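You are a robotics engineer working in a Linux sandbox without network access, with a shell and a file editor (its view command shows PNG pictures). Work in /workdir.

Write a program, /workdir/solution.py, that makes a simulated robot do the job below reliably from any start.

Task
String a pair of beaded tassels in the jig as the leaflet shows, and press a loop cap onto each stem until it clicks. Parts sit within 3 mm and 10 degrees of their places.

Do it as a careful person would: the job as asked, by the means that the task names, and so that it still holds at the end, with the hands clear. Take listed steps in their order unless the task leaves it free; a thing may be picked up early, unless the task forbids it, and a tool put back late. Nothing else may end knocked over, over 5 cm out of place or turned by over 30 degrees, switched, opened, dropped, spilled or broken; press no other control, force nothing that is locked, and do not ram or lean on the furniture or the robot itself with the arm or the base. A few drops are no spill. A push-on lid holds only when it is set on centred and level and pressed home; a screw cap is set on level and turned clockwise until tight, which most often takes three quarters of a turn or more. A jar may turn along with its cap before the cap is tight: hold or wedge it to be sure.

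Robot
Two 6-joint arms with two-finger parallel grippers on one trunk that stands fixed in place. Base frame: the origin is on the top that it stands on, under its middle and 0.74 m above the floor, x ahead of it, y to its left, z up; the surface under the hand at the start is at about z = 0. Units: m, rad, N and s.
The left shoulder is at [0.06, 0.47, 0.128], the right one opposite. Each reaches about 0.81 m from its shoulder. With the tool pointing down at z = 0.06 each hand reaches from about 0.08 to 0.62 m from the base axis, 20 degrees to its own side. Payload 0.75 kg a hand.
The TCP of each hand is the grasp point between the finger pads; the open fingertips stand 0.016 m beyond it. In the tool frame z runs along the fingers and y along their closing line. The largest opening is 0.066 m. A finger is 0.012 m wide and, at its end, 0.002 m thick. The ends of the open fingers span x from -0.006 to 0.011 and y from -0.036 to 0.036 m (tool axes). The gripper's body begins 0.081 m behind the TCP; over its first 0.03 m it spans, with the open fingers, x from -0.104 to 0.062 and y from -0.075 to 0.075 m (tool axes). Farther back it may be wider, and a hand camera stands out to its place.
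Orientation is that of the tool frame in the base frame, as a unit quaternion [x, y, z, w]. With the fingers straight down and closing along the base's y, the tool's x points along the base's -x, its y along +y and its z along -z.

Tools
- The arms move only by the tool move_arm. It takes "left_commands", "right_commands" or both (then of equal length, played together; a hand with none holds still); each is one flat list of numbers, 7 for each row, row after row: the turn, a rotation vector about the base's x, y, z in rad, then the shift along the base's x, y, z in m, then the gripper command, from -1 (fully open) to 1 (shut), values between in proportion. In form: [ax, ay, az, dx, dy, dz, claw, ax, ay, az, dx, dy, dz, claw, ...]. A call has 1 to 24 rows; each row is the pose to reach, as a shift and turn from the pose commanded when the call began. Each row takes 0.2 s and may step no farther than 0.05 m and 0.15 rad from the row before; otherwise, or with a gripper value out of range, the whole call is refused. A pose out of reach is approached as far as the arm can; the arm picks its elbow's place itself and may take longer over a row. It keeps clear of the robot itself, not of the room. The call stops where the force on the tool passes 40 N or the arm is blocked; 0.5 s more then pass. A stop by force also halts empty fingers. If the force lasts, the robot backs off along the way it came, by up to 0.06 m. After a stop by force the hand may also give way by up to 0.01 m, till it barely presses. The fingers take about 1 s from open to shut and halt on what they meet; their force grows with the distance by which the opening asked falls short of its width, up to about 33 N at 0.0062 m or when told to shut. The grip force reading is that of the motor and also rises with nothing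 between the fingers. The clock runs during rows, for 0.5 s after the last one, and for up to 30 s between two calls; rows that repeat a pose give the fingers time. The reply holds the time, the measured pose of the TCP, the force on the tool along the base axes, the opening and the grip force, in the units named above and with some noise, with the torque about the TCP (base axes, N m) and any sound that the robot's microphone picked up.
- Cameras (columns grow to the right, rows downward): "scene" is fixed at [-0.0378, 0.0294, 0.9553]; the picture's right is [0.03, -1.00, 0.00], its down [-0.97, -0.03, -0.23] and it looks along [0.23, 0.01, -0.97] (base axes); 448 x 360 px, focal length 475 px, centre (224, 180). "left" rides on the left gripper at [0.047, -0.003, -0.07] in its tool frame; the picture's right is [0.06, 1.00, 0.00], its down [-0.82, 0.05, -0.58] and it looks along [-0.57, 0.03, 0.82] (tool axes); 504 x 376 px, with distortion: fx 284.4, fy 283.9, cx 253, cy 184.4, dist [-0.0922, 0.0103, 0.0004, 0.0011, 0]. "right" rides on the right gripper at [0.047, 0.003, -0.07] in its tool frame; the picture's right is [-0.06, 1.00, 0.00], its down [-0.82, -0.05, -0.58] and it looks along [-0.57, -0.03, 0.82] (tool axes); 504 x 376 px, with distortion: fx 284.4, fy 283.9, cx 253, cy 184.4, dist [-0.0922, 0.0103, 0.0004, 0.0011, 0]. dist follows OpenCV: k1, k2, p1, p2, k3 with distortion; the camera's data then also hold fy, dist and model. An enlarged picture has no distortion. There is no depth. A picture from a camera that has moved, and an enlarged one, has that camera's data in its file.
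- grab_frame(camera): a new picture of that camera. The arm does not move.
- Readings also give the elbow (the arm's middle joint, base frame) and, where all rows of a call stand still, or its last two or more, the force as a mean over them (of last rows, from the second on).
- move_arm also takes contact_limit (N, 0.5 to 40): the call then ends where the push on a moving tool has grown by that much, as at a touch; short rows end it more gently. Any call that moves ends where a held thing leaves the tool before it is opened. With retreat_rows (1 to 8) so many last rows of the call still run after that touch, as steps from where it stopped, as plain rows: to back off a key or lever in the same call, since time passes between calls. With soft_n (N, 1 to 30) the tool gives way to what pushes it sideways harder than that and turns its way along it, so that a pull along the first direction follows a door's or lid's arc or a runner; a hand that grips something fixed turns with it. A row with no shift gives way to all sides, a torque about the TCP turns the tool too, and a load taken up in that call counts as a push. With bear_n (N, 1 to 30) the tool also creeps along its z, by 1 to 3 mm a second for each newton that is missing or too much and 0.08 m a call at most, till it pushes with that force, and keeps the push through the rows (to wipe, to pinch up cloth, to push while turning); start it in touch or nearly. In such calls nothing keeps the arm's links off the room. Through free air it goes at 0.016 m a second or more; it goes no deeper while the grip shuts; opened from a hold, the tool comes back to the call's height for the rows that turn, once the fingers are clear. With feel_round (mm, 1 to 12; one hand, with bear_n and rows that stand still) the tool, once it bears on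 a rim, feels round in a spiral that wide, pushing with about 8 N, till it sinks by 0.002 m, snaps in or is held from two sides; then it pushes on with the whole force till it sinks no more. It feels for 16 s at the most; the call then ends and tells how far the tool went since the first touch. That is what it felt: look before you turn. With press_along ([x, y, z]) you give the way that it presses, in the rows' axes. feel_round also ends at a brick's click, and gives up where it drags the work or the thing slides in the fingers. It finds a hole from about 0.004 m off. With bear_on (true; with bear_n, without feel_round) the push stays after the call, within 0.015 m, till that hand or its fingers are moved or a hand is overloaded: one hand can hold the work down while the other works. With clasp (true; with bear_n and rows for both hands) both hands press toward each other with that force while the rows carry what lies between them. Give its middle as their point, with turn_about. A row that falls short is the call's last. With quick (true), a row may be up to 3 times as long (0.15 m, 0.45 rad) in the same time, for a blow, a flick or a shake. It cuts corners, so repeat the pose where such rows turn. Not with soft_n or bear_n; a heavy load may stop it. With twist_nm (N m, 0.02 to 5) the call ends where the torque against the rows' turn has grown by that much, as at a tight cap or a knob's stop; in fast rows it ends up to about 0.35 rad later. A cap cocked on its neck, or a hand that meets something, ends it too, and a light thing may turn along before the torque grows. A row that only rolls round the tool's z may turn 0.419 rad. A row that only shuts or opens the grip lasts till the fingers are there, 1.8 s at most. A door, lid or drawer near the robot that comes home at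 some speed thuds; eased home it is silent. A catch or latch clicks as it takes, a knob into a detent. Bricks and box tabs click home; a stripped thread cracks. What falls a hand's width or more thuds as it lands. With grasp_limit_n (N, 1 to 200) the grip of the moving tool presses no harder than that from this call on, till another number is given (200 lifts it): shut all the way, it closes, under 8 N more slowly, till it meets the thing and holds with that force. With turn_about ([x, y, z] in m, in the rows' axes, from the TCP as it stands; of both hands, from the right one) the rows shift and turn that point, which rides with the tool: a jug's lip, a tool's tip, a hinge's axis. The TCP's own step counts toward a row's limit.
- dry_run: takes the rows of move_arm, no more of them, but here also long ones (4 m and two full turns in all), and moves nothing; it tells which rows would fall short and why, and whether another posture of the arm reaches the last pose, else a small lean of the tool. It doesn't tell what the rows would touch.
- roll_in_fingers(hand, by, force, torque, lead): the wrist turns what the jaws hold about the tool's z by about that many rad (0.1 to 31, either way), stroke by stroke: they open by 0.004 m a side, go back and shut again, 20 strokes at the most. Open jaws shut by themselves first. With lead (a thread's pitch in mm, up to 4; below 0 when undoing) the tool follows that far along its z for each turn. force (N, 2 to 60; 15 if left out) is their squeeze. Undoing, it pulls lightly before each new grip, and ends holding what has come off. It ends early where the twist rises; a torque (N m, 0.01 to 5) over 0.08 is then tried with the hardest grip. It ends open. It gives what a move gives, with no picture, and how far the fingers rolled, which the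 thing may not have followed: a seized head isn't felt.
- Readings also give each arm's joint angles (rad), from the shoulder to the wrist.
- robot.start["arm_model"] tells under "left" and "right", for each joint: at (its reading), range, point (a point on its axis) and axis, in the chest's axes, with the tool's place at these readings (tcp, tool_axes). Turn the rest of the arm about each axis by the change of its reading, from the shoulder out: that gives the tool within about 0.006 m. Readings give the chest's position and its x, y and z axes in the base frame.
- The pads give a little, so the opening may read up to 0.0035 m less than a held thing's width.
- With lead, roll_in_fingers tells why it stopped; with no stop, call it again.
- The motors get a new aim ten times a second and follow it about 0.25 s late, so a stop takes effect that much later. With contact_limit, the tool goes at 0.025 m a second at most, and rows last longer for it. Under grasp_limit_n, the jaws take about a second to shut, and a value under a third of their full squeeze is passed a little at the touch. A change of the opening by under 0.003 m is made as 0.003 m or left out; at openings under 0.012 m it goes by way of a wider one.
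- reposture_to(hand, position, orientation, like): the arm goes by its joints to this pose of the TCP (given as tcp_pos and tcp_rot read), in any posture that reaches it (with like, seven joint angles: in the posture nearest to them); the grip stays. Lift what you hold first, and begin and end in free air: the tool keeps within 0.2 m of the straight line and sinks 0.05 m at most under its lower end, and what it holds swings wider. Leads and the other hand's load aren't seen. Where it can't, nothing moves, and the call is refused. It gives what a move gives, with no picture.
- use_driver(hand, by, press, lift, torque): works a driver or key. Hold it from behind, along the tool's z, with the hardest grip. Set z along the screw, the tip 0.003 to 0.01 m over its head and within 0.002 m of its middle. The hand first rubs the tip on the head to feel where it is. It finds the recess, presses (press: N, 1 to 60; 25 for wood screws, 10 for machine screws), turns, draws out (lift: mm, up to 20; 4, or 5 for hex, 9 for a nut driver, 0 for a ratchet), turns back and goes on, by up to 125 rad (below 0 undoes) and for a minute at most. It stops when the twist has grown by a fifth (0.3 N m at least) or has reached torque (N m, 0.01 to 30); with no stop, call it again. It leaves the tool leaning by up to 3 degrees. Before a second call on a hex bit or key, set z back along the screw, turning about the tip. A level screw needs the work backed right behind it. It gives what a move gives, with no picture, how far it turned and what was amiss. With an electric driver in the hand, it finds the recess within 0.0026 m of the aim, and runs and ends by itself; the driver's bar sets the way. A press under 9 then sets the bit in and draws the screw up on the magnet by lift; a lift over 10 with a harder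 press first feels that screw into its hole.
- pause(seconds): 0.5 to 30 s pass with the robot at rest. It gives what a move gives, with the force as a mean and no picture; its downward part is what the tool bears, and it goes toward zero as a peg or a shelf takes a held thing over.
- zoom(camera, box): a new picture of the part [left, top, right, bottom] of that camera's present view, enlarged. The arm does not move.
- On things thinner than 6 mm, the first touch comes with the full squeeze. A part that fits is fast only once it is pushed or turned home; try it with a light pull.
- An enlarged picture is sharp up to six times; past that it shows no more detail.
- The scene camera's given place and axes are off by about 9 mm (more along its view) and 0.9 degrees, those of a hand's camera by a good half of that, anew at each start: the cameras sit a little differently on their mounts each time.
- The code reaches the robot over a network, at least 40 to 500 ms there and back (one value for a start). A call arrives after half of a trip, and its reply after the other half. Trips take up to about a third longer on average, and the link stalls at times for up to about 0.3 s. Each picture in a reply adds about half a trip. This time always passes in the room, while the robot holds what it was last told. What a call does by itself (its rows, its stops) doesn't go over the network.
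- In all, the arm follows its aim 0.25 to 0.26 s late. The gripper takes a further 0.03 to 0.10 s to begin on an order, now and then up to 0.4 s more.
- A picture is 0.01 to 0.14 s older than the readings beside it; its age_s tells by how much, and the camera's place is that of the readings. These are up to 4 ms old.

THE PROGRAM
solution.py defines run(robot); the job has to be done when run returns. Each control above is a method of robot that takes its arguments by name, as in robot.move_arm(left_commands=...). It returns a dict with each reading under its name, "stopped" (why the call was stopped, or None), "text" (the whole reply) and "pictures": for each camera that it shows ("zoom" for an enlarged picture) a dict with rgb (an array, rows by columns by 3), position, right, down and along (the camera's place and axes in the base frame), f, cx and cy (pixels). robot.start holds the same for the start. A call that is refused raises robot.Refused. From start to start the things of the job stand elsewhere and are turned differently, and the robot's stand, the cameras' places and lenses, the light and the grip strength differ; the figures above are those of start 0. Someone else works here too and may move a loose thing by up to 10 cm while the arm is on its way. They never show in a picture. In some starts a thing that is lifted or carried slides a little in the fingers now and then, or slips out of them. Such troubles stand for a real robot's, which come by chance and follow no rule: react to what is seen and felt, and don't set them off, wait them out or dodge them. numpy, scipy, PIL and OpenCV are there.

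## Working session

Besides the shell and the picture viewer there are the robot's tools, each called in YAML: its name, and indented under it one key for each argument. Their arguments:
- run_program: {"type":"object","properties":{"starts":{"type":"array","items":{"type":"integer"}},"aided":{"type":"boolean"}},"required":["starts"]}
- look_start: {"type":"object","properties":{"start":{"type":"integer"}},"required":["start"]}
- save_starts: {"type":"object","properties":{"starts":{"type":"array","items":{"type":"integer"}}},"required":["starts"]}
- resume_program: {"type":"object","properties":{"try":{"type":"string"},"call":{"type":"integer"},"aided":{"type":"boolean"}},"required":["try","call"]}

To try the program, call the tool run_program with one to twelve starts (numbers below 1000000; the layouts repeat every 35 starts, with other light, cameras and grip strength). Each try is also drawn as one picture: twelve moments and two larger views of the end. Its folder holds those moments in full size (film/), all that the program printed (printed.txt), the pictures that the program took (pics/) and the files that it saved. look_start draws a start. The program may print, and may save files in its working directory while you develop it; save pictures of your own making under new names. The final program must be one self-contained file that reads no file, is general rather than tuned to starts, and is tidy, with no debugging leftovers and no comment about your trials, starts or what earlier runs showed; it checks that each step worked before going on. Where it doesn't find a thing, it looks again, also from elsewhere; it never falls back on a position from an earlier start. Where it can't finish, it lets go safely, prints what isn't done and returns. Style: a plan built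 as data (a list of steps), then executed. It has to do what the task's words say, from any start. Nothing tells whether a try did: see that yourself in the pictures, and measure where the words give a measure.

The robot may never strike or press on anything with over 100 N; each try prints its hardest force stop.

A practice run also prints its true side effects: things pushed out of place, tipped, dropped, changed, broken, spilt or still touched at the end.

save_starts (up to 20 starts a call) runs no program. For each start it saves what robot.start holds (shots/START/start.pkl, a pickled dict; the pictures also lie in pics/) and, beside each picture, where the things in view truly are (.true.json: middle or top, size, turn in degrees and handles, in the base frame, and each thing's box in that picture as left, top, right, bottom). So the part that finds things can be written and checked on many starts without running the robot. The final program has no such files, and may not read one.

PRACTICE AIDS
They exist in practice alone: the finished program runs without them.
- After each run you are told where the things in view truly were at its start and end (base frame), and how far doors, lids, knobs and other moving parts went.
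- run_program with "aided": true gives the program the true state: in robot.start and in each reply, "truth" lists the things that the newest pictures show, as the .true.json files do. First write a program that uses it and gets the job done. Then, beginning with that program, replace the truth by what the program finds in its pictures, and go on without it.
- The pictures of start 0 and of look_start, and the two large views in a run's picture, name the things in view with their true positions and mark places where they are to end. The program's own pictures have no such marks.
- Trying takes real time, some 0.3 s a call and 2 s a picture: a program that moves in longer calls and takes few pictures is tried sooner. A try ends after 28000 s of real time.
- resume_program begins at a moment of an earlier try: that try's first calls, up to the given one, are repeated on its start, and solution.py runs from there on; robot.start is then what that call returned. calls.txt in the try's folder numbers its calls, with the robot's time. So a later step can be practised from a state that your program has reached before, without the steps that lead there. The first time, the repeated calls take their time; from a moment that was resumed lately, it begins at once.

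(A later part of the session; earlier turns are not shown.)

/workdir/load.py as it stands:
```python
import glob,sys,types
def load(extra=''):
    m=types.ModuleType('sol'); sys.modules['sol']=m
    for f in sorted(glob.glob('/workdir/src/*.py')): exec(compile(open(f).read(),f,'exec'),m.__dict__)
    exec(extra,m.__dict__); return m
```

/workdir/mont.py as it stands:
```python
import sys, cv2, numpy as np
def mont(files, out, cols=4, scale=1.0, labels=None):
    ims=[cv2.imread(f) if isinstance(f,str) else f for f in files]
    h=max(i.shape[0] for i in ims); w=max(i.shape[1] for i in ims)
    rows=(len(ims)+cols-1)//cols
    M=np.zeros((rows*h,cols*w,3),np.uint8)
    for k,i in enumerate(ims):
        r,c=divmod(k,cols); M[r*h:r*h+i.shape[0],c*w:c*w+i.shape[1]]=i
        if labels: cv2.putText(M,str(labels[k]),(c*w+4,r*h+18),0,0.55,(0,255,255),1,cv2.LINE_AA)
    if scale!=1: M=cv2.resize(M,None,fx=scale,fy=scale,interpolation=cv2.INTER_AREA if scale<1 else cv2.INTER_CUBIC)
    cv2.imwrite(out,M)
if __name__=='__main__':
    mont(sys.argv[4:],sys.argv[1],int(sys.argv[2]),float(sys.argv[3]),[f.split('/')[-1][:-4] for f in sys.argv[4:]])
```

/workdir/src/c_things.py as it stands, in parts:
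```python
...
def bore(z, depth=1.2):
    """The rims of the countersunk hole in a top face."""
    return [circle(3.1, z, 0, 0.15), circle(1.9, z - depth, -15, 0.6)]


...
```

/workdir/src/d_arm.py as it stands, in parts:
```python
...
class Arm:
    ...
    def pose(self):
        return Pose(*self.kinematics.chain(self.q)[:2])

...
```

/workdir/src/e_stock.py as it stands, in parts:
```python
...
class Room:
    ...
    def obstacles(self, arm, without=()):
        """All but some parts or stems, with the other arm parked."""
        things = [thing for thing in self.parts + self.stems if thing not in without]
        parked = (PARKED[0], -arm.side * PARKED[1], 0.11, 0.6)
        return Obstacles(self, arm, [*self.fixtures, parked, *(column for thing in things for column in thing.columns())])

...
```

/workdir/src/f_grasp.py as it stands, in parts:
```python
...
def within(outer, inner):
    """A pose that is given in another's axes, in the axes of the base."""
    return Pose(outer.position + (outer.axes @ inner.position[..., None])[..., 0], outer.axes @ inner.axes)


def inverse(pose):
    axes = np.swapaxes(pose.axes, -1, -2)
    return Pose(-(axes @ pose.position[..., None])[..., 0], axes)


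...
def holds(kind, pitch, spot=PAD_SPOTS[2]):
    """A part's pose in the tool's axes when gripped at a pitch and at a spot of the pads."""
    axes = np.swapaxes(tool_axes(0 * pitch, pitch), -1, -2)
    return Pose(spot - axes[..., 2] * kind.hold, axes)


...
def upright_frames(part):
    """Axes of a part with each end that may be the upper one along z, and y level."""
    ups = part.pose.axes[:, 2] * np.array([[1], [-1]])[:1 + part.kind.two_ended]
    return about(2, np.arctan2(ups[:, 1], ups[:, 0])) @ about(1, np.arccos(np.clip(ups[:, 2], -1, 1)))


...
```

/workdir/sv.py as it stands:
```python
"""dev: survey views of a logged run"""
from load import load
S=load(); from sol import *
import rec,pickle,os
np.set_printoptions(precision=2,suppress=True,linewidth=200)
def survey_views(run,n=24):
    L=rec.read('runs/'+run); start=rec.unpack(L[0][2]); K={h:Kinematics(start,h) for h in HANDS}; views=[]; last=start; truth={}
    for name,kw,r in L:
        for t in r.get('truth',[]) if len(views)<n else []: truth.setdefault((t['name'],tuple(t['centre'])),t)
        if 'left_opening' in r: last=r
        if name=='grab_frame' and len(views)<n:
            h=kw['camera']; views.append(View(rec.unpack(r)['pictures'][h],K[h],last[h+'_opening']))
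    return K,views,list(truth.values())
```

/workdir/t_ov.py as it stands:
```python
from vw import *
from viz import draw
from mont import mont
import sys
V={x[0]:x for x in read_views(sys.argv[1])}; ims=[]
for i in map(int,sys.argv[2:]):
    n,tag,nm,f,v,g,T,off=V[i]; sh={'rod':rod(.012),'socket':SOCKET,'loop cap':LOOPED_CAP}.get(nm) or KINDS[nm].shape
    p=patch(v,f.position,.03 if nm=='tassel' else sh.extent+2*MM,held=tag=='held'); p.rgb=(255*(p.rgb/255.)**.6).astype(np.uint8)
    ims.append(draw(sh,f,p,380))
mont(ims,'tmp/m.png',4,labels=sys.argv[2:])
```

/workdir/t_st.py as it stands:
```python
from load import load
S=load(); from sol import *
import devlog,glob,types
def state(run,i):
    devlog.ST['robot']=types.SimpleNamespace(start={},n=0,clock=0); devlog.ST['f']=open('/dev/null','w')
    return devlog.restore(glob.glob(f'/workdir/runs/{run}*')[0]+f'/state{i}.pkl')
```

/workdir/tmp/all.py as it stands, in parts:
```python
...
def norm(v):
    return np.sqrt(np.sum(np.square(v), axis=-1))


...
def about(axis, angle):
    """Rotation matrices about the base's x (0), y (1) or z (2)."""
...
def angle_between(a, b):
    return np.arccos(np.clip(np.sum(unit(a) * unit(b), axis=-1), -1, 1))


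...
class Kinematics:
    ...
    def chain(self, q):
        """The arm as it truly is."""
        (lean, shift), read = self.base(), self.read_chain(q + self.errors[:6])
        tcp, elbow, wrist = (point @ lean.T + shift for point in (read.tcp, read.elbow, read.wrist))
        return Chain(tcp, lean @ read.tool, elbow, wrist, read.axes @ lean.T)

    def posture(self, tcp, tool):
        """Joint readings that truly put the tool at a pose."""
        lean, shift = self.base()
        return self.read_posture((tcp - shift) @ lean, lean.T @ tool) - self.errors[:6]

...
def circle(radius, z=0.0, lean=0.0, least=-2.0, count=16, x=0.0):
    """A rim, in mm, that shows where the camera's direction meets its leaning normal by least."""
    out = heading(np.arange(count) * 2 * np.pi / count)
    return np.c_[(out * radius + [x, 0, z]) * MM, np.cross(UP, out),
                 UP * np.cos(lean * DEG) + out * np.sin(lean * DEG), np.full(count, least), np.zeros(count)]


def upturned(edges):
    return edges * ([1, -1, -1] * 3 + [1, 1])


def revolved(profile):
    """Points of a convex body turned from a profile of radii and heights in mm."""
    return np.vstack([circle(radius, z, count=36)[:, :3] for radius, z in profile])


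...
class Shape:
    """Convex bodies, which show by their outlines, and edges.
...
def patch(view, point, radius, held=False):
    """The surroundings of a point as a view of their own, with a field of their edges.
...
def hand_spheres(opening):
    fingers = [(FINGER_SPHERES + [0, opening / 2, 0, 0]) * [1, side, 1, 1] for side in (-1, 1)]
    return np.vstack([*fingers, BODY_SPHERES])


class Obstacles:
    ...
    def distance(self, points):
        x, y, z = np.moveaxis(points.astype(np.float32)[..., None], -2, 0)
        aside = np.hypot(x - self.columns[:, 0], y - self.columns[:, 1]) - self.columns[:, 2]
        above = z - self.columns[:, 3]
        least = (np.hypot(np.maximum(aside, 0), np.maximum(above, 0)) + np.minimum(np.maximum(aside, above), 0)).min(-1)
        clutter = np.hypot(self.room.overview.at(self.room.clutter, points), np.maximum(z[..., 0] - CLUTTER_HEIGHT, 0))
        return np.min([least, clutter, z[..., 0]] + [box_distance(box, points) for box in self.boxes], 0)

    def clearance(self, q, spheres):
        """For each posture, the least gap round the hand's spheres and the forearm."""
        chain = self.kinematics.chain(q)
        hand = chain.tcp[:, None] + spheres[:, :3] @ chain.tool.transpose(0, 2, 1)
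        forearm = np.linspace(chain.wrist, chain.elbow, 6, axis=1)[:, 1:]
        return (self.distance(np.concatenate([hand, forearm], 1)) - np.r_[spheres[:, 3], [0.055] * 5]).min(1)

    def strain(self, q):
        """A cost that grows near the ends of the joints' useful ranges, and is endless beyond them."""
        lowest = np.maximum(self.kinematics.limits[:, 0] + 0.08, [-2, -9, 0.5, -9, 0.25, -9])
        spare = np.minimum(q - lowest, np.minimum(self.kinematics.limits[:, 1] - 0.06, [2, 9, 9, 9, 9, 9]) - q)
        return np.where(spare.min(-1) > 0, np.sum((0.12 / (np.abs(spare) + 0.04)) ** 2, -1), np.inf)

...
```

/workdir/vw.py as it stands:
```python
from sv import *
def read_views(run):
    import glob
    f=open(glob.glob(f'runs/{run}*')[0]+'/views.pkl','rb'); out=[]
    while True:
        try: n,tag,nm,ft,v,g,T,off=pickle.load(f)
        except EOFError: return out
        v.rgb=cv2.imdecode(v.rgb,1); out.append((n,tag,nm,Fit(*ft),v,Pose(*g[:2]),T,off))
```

```bash
cd /workdir && cat > t_x.py <<'E'
from t_st import *
room=state('016',14); kind=KINDS['loop cap']
for part in room.parts:
    if kind in part.fits and part.kind is kind:
        for arm in room.arms:
          ob=room.obstacles(arm,[part])
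          for yaw in (0,np.pi):
           for pitch in (70,60,-40):
            held=holds(kind,np.array(pitch*DEG),PAD_SPOTS[2]); tool=within(Pose(part.pose.position,upright_frames(part)[0]@about(2,yaw)),inverse(held))
            if tool.axes[2,2]>-.5: continue
            q=arm.kinematics.posture(*tool)
            sp=hand_spheres(.024); c=tool.position+sp[:,:3]@tool.axes.T; g=ob.distance(c)-sp[:,3]
            print(arm.hand,pitch,tool.axes[:,2],np.round(q,2).tolist(),ob.strain(q),ob.clearance(q[None],sp)*1e3,g.min()*1e3,sp[g.argmin()]*1e3)
print(arm.kinematics.limits.round(2).tolist())
E
python3 t_x.py; python3 t_ov.py 016 21 22 25 28 29 30 39 44
```

```text
left -40 [ 0.5 -0.5 -0.7] [1.42, 0.6, 1.66, -1.21, 0.47, -1.54] 0.31112783598260557 [-44.4] -44.397446185350425 [   0.    0. -130.   52.]
left 70 [ 0.2 -0.2 -1. ] [1.31, 0.76, 1.14, -0.18, 1.01, 0.58] 0.15828654851018645 [-22.9] -22.885935500264168 [-10.  62. -90.  22.]
left 60 [ 0.3 -0.3 -0.9] [1.34, 0.67, 1.34, -0.36, 0.76, 0.74] 0.1513306780723229 [-43.9] -43.93768016994 [   0.    0. -165.   52.]
right -40 [ 0.5 -0.5 -0.7] [-1.45, 0.75, 1.37, 0.67, 1.56, 0.78] 0.1738959647615363 [-44.4] -44.397446185350425 [   0.    0. -130.   52.]
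right 70 [ 0.2 -0.2 -1. ] [-1.27, 0.49, 1.62, 0.32, 1.15, -2.13] 0.10060744512455114 [-22.9] -22.885935500264168 [-10.  62. -90.  22.]
right 60 [ 0.3 -0.3 -0.9] [-1.34, 0.56, 1.55, 0.46, 1.28, -2.24] 0.12064809061356281 [-43.9] -43.93768016994 [   0.    0. -165.   52.]
left -40 [-0.2  0.7 -0.7] [1.31, 0.58, 1.74, -0.01, 1.66, -0.01] 0.13094980745176812 [-25.5] -25.46218937635422 [-102.    0. -118.   36.]
left 70 [-0.1  0.3 -0.9] [1.32, 0.2, 2.12, -0.01, 1.14, -3.14] inf [0.1] 0.09673461601138103 [  8.  -13.   14.8   1. ]
left 60 [-0.1  0.5 -0.9] [1.32, 0.32, 2.0, -0.01, 1.32, -3.15] inf [-0.4] -0.38469844447448864 [  8.  -13.   14.8   1. ]
right -40 [-0.2  0.7 -0.7] [-1.38, 0.87, 1.17, -0.82, 0.46, -1.97] 0.4518721871246028 [-37.1] -25.46218937635422 [-102.    0. -118.   36.]
right 70 [-0.1  0.3 -0.9] [-1.45, 1.25, 0.2, -0.08, 1.38, 0.44] inf [-2.9] 0.09673461601138103 [  8.  -13.   14.8   1. ]
right 60 [-0.1  0.5 -0.9] [-1.43, 1.1, 0.54, -0.18, 1.04, 0.53] 3.442768794968589 [-3.6] -0.38469844447448864 [  8.  -13.   14.8   1. ]
[[-3.05, 3.05], [-1.82, 1.22], [0.03, 3.11], [-3.05, 3.05], [-1.83, 2.2], [-3.05, 3.05]]
```

View /workdir/tmp/m.png

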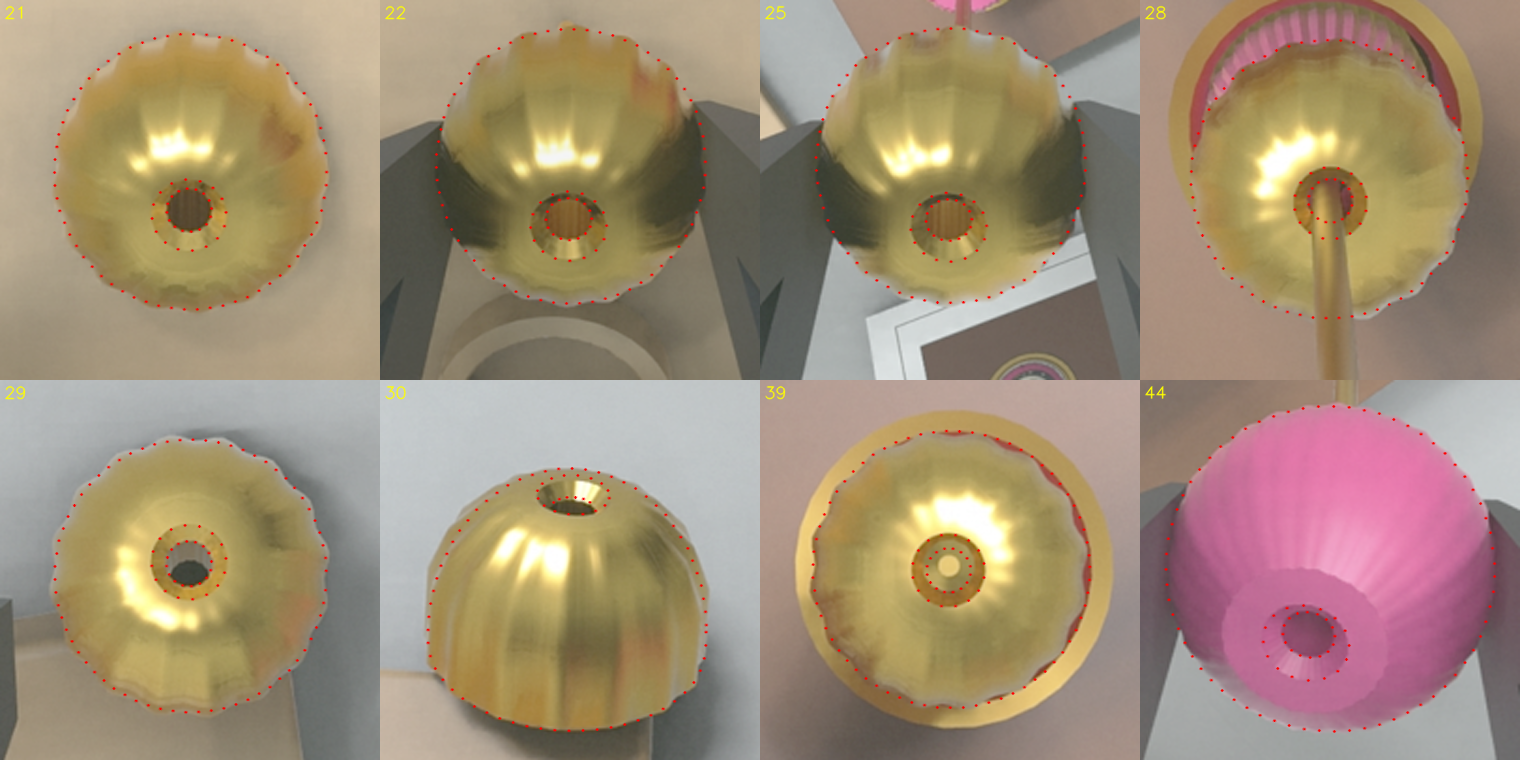

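```bash
cd /workdir && cat > t_bell.py <<'E'
from vw import *
from scipy.optimize import minimize
D=[]
for run,ids in(('015',(19,20,21,22,26,27,28,29,31,32)),('016',(21,22,25,28,29,30,31,32,39))):
    V={x[0]:x for x in read_views(run)}
    for i in ids:
        n,tag,nm,f,v,g,T,off=V[i]; tcp,tool=v.kinematics.chain(v.q)[:2] if tag=='held' else (np.zeros(3),np.eye(3))
        p=tcp+tool@f.position; t=min([t for t in T if 'bell' in t['name']],key=lambda t:norm(np.array(t['centre'])+off-p))
        D.append((run,n,tag,f,[patch(v,f.position,.021,tag=='held')],tcp,tool,t))
def shape(R,H,p,z0,top,sink,rim,low):
    a=np.linspace(0,90,10)*DEG; r=R*np.cos(a)**(2/p); z=z0+H*np.sin(a)**(2/p); k=z<top
    prof=[(R,-rim)]+list(zip(r[k],z[k]))+[(max(np.interp(top,z,r),3.1),top)]
    return Shape([revolved(prof)],[*bore(top,sink),upturned(circle(R,rim,45,.72,32)),upturned(circle(1.9,-low,0,.7))]),prof
def ev(sh,show=False):
    tot=0
    for run,n,tag,f,P,tcp,tool,t in D:
        a=fit(sh,Pose(*f[:2]),P,widths=(.8,.5,.3,.25,.25),leeway=(2*MM,6*DEG)); tilt=angle_between(tool@a.axes[:,2],UP)/DEG; dz=((tcp+tool@a.position)[2]-t['centre'][2])*1e3
        tot+=100*a.score-.6*(tilt-t['tilt'])**2-1*(dz+.5)**2
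        if show: print(run,n,tag,f'{a.score:.2f} tilt {tilt:.1f}/{t["tilt"]} dz {dz:.1f}')
    return -tot/len(D)
print(ev(BELL,True))
x=np.array([12.8,15.5,2.1,-7,8,1.5,7.8,6]); st=np.array([.2,.5,.15,1,.3,.3,.4,1.5]); b=ev(shape(*x)[0])
for it in range(5):
    for i in range(len(x)):
        for s in(1,-1):
            while True:
                y=x.copy(); y[i]+=s*st[i]
                if y[3]+y[1]<y[4]+.05: y[1]=y[4]+.05-y[3]
                c=ev(shape(*y)[0])
                if c<b-.01: x,b=y,c
                else: break
    st*=.7; print(x,b,flush=True)
ev(shape(*x)[0],True); print(np.round(shape(*x)[1],1).tolist())
E
time python3 t_bell.py
```

```text
015 19 examine 0.58 tilt 29.1/29 dz -0.6
015 20 examine 0.50 tilt 26.5/29 dz 0.8
015 21 examine 0.56 tilt 29.7/29 dz 0.0
015 22 held 0.58 tilt 1.4/2 dz 1.1
015 26 target 0.56 tilt 0.6/0 dz -0.2
015 27 examine 0.56 tilt 5.5/0 dz 2.0
015 28 examine 0.58 tilt 3.8/0 dz 1.1
015 29 held 0.47 tilt 1.8/3 dz 1.3
015 31 held 0.51 tilt 0.7/5 dz 1.5
015 32 held 0.52 tilt 41.0/46 dz 1.1
016 21 examine 0.54 tilt 2.9/0 dz 2.0
016 22 held 0.52 tilt 5.4/0 dz 2.2
016 25 held 0.52 tilt 0.7/5 dz 2.0
016 28 target 0.50 tilt 1.2/0 dz -0.6
016 29 examine 0.64 tilt 30.2/32 dz -0.9
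016 30 examine 0.60 tilt 26.1/32 dz -1.2
016 31 examine 0.61 tilt 29.7/32 dz -1.1
016 32 held 0.62 tilt 33.0/33 dz -0.4
016 39 target 0.67 tilt 1.3/0 dz -0.6
-47.37104733639726
[12.8  16.5   2.25 -7.    8.    1.5   5.4   6.  ] -54.77986912577549
[12.8  16.5   2.25 -7.    8.    1.5   5.4   6.  ] -54.77986912577549
[12.8  16.5   2.25 -7.    8.    1.5   5.4   6.  ] -54.77986912577549
[12.8  16.5   2.25 -7.    8.    1.5   5.4   6.  ] -54.77986912577549
[12.8  16.5   2.25 -7.    8.    1.5   5.4   6.  ] -54.77986912577549
015 19 examine 0.59 tilt 29.2/29 dz -1.8
015 20 examine 0.52 tilt 28.6/29 dz -1.3
015 21 examine 0.53 tilt 29.5/29 dz -1.1
015 22 held 0.55 tilt 1.7/2 dz -0.2
015 26 target 0.56 tilt 0.9/0 dz -1.7
015 27 examine 0.59 tilt 1.7/0 dz -0.3
015 28 examine 0.61 tilt 1.1/0 dz -1.0
015 29 held 0.51 tilt 2.3/3 dz -0.8
015 31 held 0.51 tilt 3.0/5 dz -0.5
015 32 held 0.55 tilt 44.8/46 dz -0.6
016 21 examine 0.54 tilt 0.4/0 dz 0.1
016 22 held 0.51 tilt 2.0/0 dz 0.4
016 25 held 0.51 tilt 3.9/5 dz 0.0
016 28 target 0.50 tilt 0.7/0 dz -1.7
016 29 examine 0.63 tilt 30.5/32 dz -2.1
016 30 examine 0.63 tilt 32.1/32 dz -0.8
016 31 examine 0.58 tilt 30.2/32 dz -2.3
016 32 held 0.62 tilt 33.2/33 dz -1.1
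016 39 target 0.66 tilt 1.3/0 dz -1.7
[[12.8, -5.4], [12.8, -7.0], [12.6, -3.5], [12.1, -0.6], [11.3, 1.9], [10.1, 4.1], [8.6, 6.0], [6.9, 7.5], [6.0, 8.0]]
real	0m12.448s
user	0m11.931s
sys	0m0.380s
```

```bash
cd /workdir; wc -l src/*.py; cat mk.sh; cat src/a_base.py src/b_kin.py
```

```text
   75 src/a_base.py
  168 src/b_kin.py
  130 src/c_cal.py
  173 src/c_fit.py
   99 src/c_things.py
  163 src/c_u_scene.py
  153 src/d_arm.py
   93 src/e_room.py
  227 src/e_stock.py
  162 src/f_grasp.py
  141 src/g_look.py
  191 src/h_skills.py
   83 src/i_cap.py
   93 src/j_job.py
 1951 total
cat > /workdir/solution.py <<F
import sys; sys.path.insert(0,'/workdir'); sys.dont_write_bytecode=True
import rec, $1
def run(robot): $1.main(rec.Rec(robot))
F
"""Strings a pair of beaded tassels in the jig and presses a loop cap onto each stem."""
import contextlib
import copy
import itertools
from collections import namedtuple

import cv2
import numpy as np
from scipy import ndimage
from scipy.sparse.csgraph import dijkstra
from scipy.spatial.transform import Rotation

MM = 0.001
DEG = np.pi / 180
X, Y, UP = np.eye(3)
HANDS = ("left", "right")


class Trouble(Exception):
    """A step did not go as it should."""


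# ---------------------------------------------------------------- geometry

def norm(v):
    return np.sqrt(np.sum(np.square(v), axis=-1))


def unit(v):
    return np.asarray(v) / np.maximum(norm(v), 1e-12)[..., None]


def turn(vector):
    """Rotation matrix of a rotation vector, or a stack of them."""
    vector = np.asarray(vector, float)
    return Rotation.from_rotvec(vector.reshape(-1, 3)).as_matrix().reshape(vector.shape + (3,))


def turn_of(matrix):
    """Rotation vector of a rotation matrix."""
    return Rotation.from_matrix(matrix).as_rotvec()


def about(axis, angle):
    """Rotation matrices about the base's x (0), y (1) or z (2)."""
    i, j = (axis + 1) % 3, (axis + 2) % 3
    matrix = np.zeros(np.shape(angle) + (3, 3))
    matrix[..., axis, axis] = 1
    matrix[..., i, i] = matrix[..., j, j] = np.cos(angle)
    matrix[..., j, i] = np.sin(angle)
    matrix[..., i, j] = -matrix[..., j, i]
    return matrix


def swing(start, end):
    """The least rotation that takes one direction to another."""
    return turn(unit(np.cross(start, end) + 1e-9 * X) * angle_between(start, end)[..., None])


def angle_between(a, b):
    return np.arccos(np.clip(np.sum(unit(a) * unit(b), axis=-1), -1, 1))


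def heading(angle):
    return np.stack([np.cos(angle), np.sin(angle), np.zeros_like(angle)], -1)


def tool_axes(yaw, pitch=0.0, roll=0.0):
    """Fingers down, camera on the side away from yaw; a positive pitch lifts the camera's side."""
    return about(2, yaw) @ about(1, pitch) @ about(0, roll) @ np.diag([-1.0, 1, -1])


def grid(*ranges):
    """Every combination of the values, one a row."""
    return np.stack(np.meshgrid(*ranges, indexing="ij"), -1).reshape(-1, len(ranges))


# ---------------------------------------------------------------- arm model

JOINTS = [0, 1, 3, 4, 5, 6]
# Errors of an arm's readings: joint zeros, base turn and shift, camera turn and shift.
ERROR_SPREAD = np.repeat([0.01, 0.04, 0.008, 0.005, 0.007, 0.004], 3)
Chain = namedtuple("Chain", "tcp tool elbow wrist axes")


class Kinematics:
    """One arm: where its motors say it is, and where that truly is."""

    def __init__(self, start, hand):
        model = start["arm_model"][hand]
        points = np.array(model["point"])[JOINTS] + start["chest position"]
        tcp = np.add(model["tcp"], start["chest position"])
        tool = Rotation.from_matrix(np.array(model["tool_axes"]).T).as_matrix()
        self.limits = np.array(model["range"])[JOINTS]
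        self.shoulder = points[1]
        forward, bone = unit(np.cross(model["axis"][1], UP)), points[2] - points[1]
        self.upper_arm = np.array([bone @ forward, 0, bone[2]]) @ about(1, model["at"][1])
        self.forearm, self.hand = norm(points[4] - points[2]), norm(tcp - points[4])
        position, axes = camera_pose(start["pictures"][hand])
        self.mount = (position - tcp) @ tool, tool.T @ axes
        self.errors = np.zeros(len(ERROR_SPREAD))

    def read_chain(self, q):
        """The arm as its motors tell it, for one posture or a stack of them."""
        links = [about(2, -q[..., 0])]
        for i, (axis, sense) in enumerate([(1, 1), (1, 1), (2, -1), (1, 1), (2, -1)], 1):
            links.append(links[-1] @ about(axis, sense * q[..., i]))
        elbow = self.shoulder + links[1] @ self.upper_arm
        wrist = elbow + links[2][..., 2] * self.forearm
        axes = [-links[0][..., 2], links[1][..., 1], links[2][..., 1],
                -links[3][..., 2], links[4][..., 1], -links[5][..., 2]]
        return Chain(wrist + links[5][..., 2] * self.hand, links[5], elbow, wrist, np.stack(axes, -2))

    def read_posture(self, tcp, tool):
        """Inverse of read_chain, with the elbow up; out of reach, the arm is stretched."""
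        x, y, z = np.moveaxis(tcp - tool[..., 2] * self.hand - self.shoulder, -1, 0)
        out, upper = np.hypot(x, y), norm(self.upper_arm)
        crook = np.arctan2(self.upper_arm[0], self.upper_arm[2])
        cosine = (out ** 2 + z ** 2 - upper ** 2 - self.forearm ** 2) / (2 * upper * self.forearm)
        bend = np.arccos(np.clip(cosine, -1, 1))
        rise = np.arctan2(out, z) - np.arctan2(self.forearm * np.sin(bend), upper + self.forearm * np.cos(bend))
        m = about(1, -rise - bend) @ about(2, -np.arctan2(y, x)) @ tool
        return np.stack([-np.arctan2(y, x), rise - crook, bend + crook,
                         -np.arctan2(m[..., 1, 2], m[..., 0, 2]), np.arccos(np.clip(m[..., 2, 2], -1, 1)),
                         -np.arctan2(m[..., 2, 1], -m[..., 2, 0])], -1)

    def base(self):
        lean = turn(self.errors[6:9])
        return lean, self.shoulder + self.errors[9:12] - lean @ self.shoulder

    def chain(self, q):
        """The arm as it truly is."""
        (lean, shift), read = self.base(), self.read_chain(q + self.errors[:6])
        tcp, elbow, wrist = (point @ lean.T + shift for point in (read.tcp, read.elbow, read.wrist))
        return Chain(tcp, lean @ read.tool, elbow, wrist, read.axes @ lean.T)

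    def posture(self, tcp, tool):
        """Joint readings that truly put the tool at a pose."""
        lean, shift = self.base()
        return self.read_posture((tcp - shift) @ lean, lean.T @ tool) - self.errors[:6]

    def carry(self, rotation, shift):
        """Expresses the arm in another frame."""
        lean = rotation @ self.base()[0]
        self.errors[9:12] = rotation @ (self.shoulder + self.errors[9:12]) + shift - self.shoulder
        self.errors[6:9] = turn_of(lean)

    def camera_in_tool(self):
        return self.mount[0] + self.errors[15:18], turn(self.errors[12:15]) @ self.mount[1]

    def camera_twists(self, q):
        """Turn and shift of the camera for a unit of each error."""
        chain, none, each = self.chain(q), np.zeros((3, 3)), np.eye(3)
        position = chain.tcp + chain.tool @ self.camera_in_tool()[0]
        pivots = np.array([self.shoulder] * 2 + [chain.elbow] + [chain.wrist] * 3)
        return np.vstack([np.c_[chain.axes, np.cross(chain.axes, position - pivots)],
                          np.c_[each, np.cross(each, position - self.shoulder)], np.c_[none, each],
                          np.c_[chain.tool.T, none], np.c_[none, chain.tool.T]])


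# ---------------------------------------------------------------- pictures

# Corners of a finger in the tool's axes, y counted outward from half the opening; the tip first.
FINGER = np.array([(8.7, 0, 15.3), (-1, 0, 16), (8.7, 1.7, 15.3), (-1, 1.7, 16), (-29, 6, -50), (22, 5, -40),
                   (-26, 26, -42), (19, 23, -32), (30, 6, -50), (30, 28, -50), (-29, 28, -55)]) * MM


def finger_points(corners, side, opening):
    return (corners + Y * opening / 2) * [1, side, 1]


def camera_pose(picture):
    axes = np.c_[picture["right"], picture["down"], picture["along"]]
    return np.array(picture["position"], float), Rotation.from_matrix(axes).as_matrix()


def sample(image, pixels):
    """Bilinear values at rows of pixels; zero outside."""
    return cv2.remap(image, pixels.astype(np.float32), None, cv2.INTER_LINEAR)


class View:
    """A picture of a hand's camera, free of distortion, with the camera's true pose."""

    def __init__(self, picture, kinematics, opening):
        self.kinematics, self.opening = kinematics, opening
        self.rgb, self.f = np.ascontiguousarray(picture["rgb"]), float(picture["f"])
        self.centre = np.array([picture["cx"], picture["cy"]]) - 0.5
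        if picture.get("dist") is not None:
            lens = self.lens()
            lens[1, 1] = picture.get("fy", self.f)
            maps = cv2.initUndistortRectifyMap(lens, np.array(picture["dist"], float), None, self.lens(),
                                               self.rgb.shape[1::-1], cv2.CV_32FC1)
            self.rgb = cv2.remap(self.rgb, *maps, cv2.INTER_CUBIC, borderMode=cv2.BORDER_REPLICATE)
        position, axes = camera_pose(picture)
        tool = axes @ kinematics.mount[1].T
        self.q = kinematics.read_posture(position - tool @ kinematics.mount[0], tool)
        self.place()

    def place(self):
        self.tcp, self.tool = self.kinematics.chain(self.q)[:2]
        position, axes = self.kinematics.camera_in_tool()
        self.position, self.axes = self.tcp + self.tool @ position, self.tool @ axes

    def in_tool(self):
        """The same view with the tool's axes as its frame."""
        view = copy.copy(self)
        view.tcp, view.tool = np.zeros(3), np.eye(3)
        view.position, view.axes = self.kinematics.camera_in_tool()
        return view

    def lens(self):
        return np.array([[self.f, 0, self.centre[0]], [0, self.f, self.centre[1]], [0, 0, 1]])

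    def depth(self, points):
        return (points - self.position) @ self.axes[:, 2]

    def pixels(self, points):
        local = (points - self.position) @ self.axes
        return self.centre + self.f * local[..., :2] / np.maximum(local[..., 2:], MM)

    def rays(self, pixels):
        flat = (np.asarray(pixels, float) - self.centre) / self.f
        return unit(np.concatenate([flat, np.ones_like(flat[..., :1])], -1) @ self.axes.T)

    def shift_rates(self, points):
        """Pixels that each point moves for a unit of shift along x, y and z."""
        local = (points - self.position) @ self.axes
        rates = self.axes.T[:2] - local[:, :2, None] / local[:, 2:, None] * self.axes[:, 2]
        return rates * self.f / local[:, 2:, None]

    def free(self, margin):
        """1 where no finger hides the picture."""
        mask = np.ones(self.rgb.shape[:2], np.uint8)
        for side in (-1, 1):
            corners = self.pixels(self.tcp + finger_points(FINGER, side, self.opening) @ self.tool.T)
            hull = cv2.convexHull(np.round(corners).astype(np.int32))
            cv2.fillConvexPoly(mask, hull, 0)
            cv2.polylines(mask, [hull], True, 0, 1 + int(2 * margin * self.f / 0.09))
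        return mask

    def shows(self, points, margin=2 * MM):
        return sample(self.free(margin), self.pixels(np.reshape(points, (1, -1, 3))))[0] > 0
```

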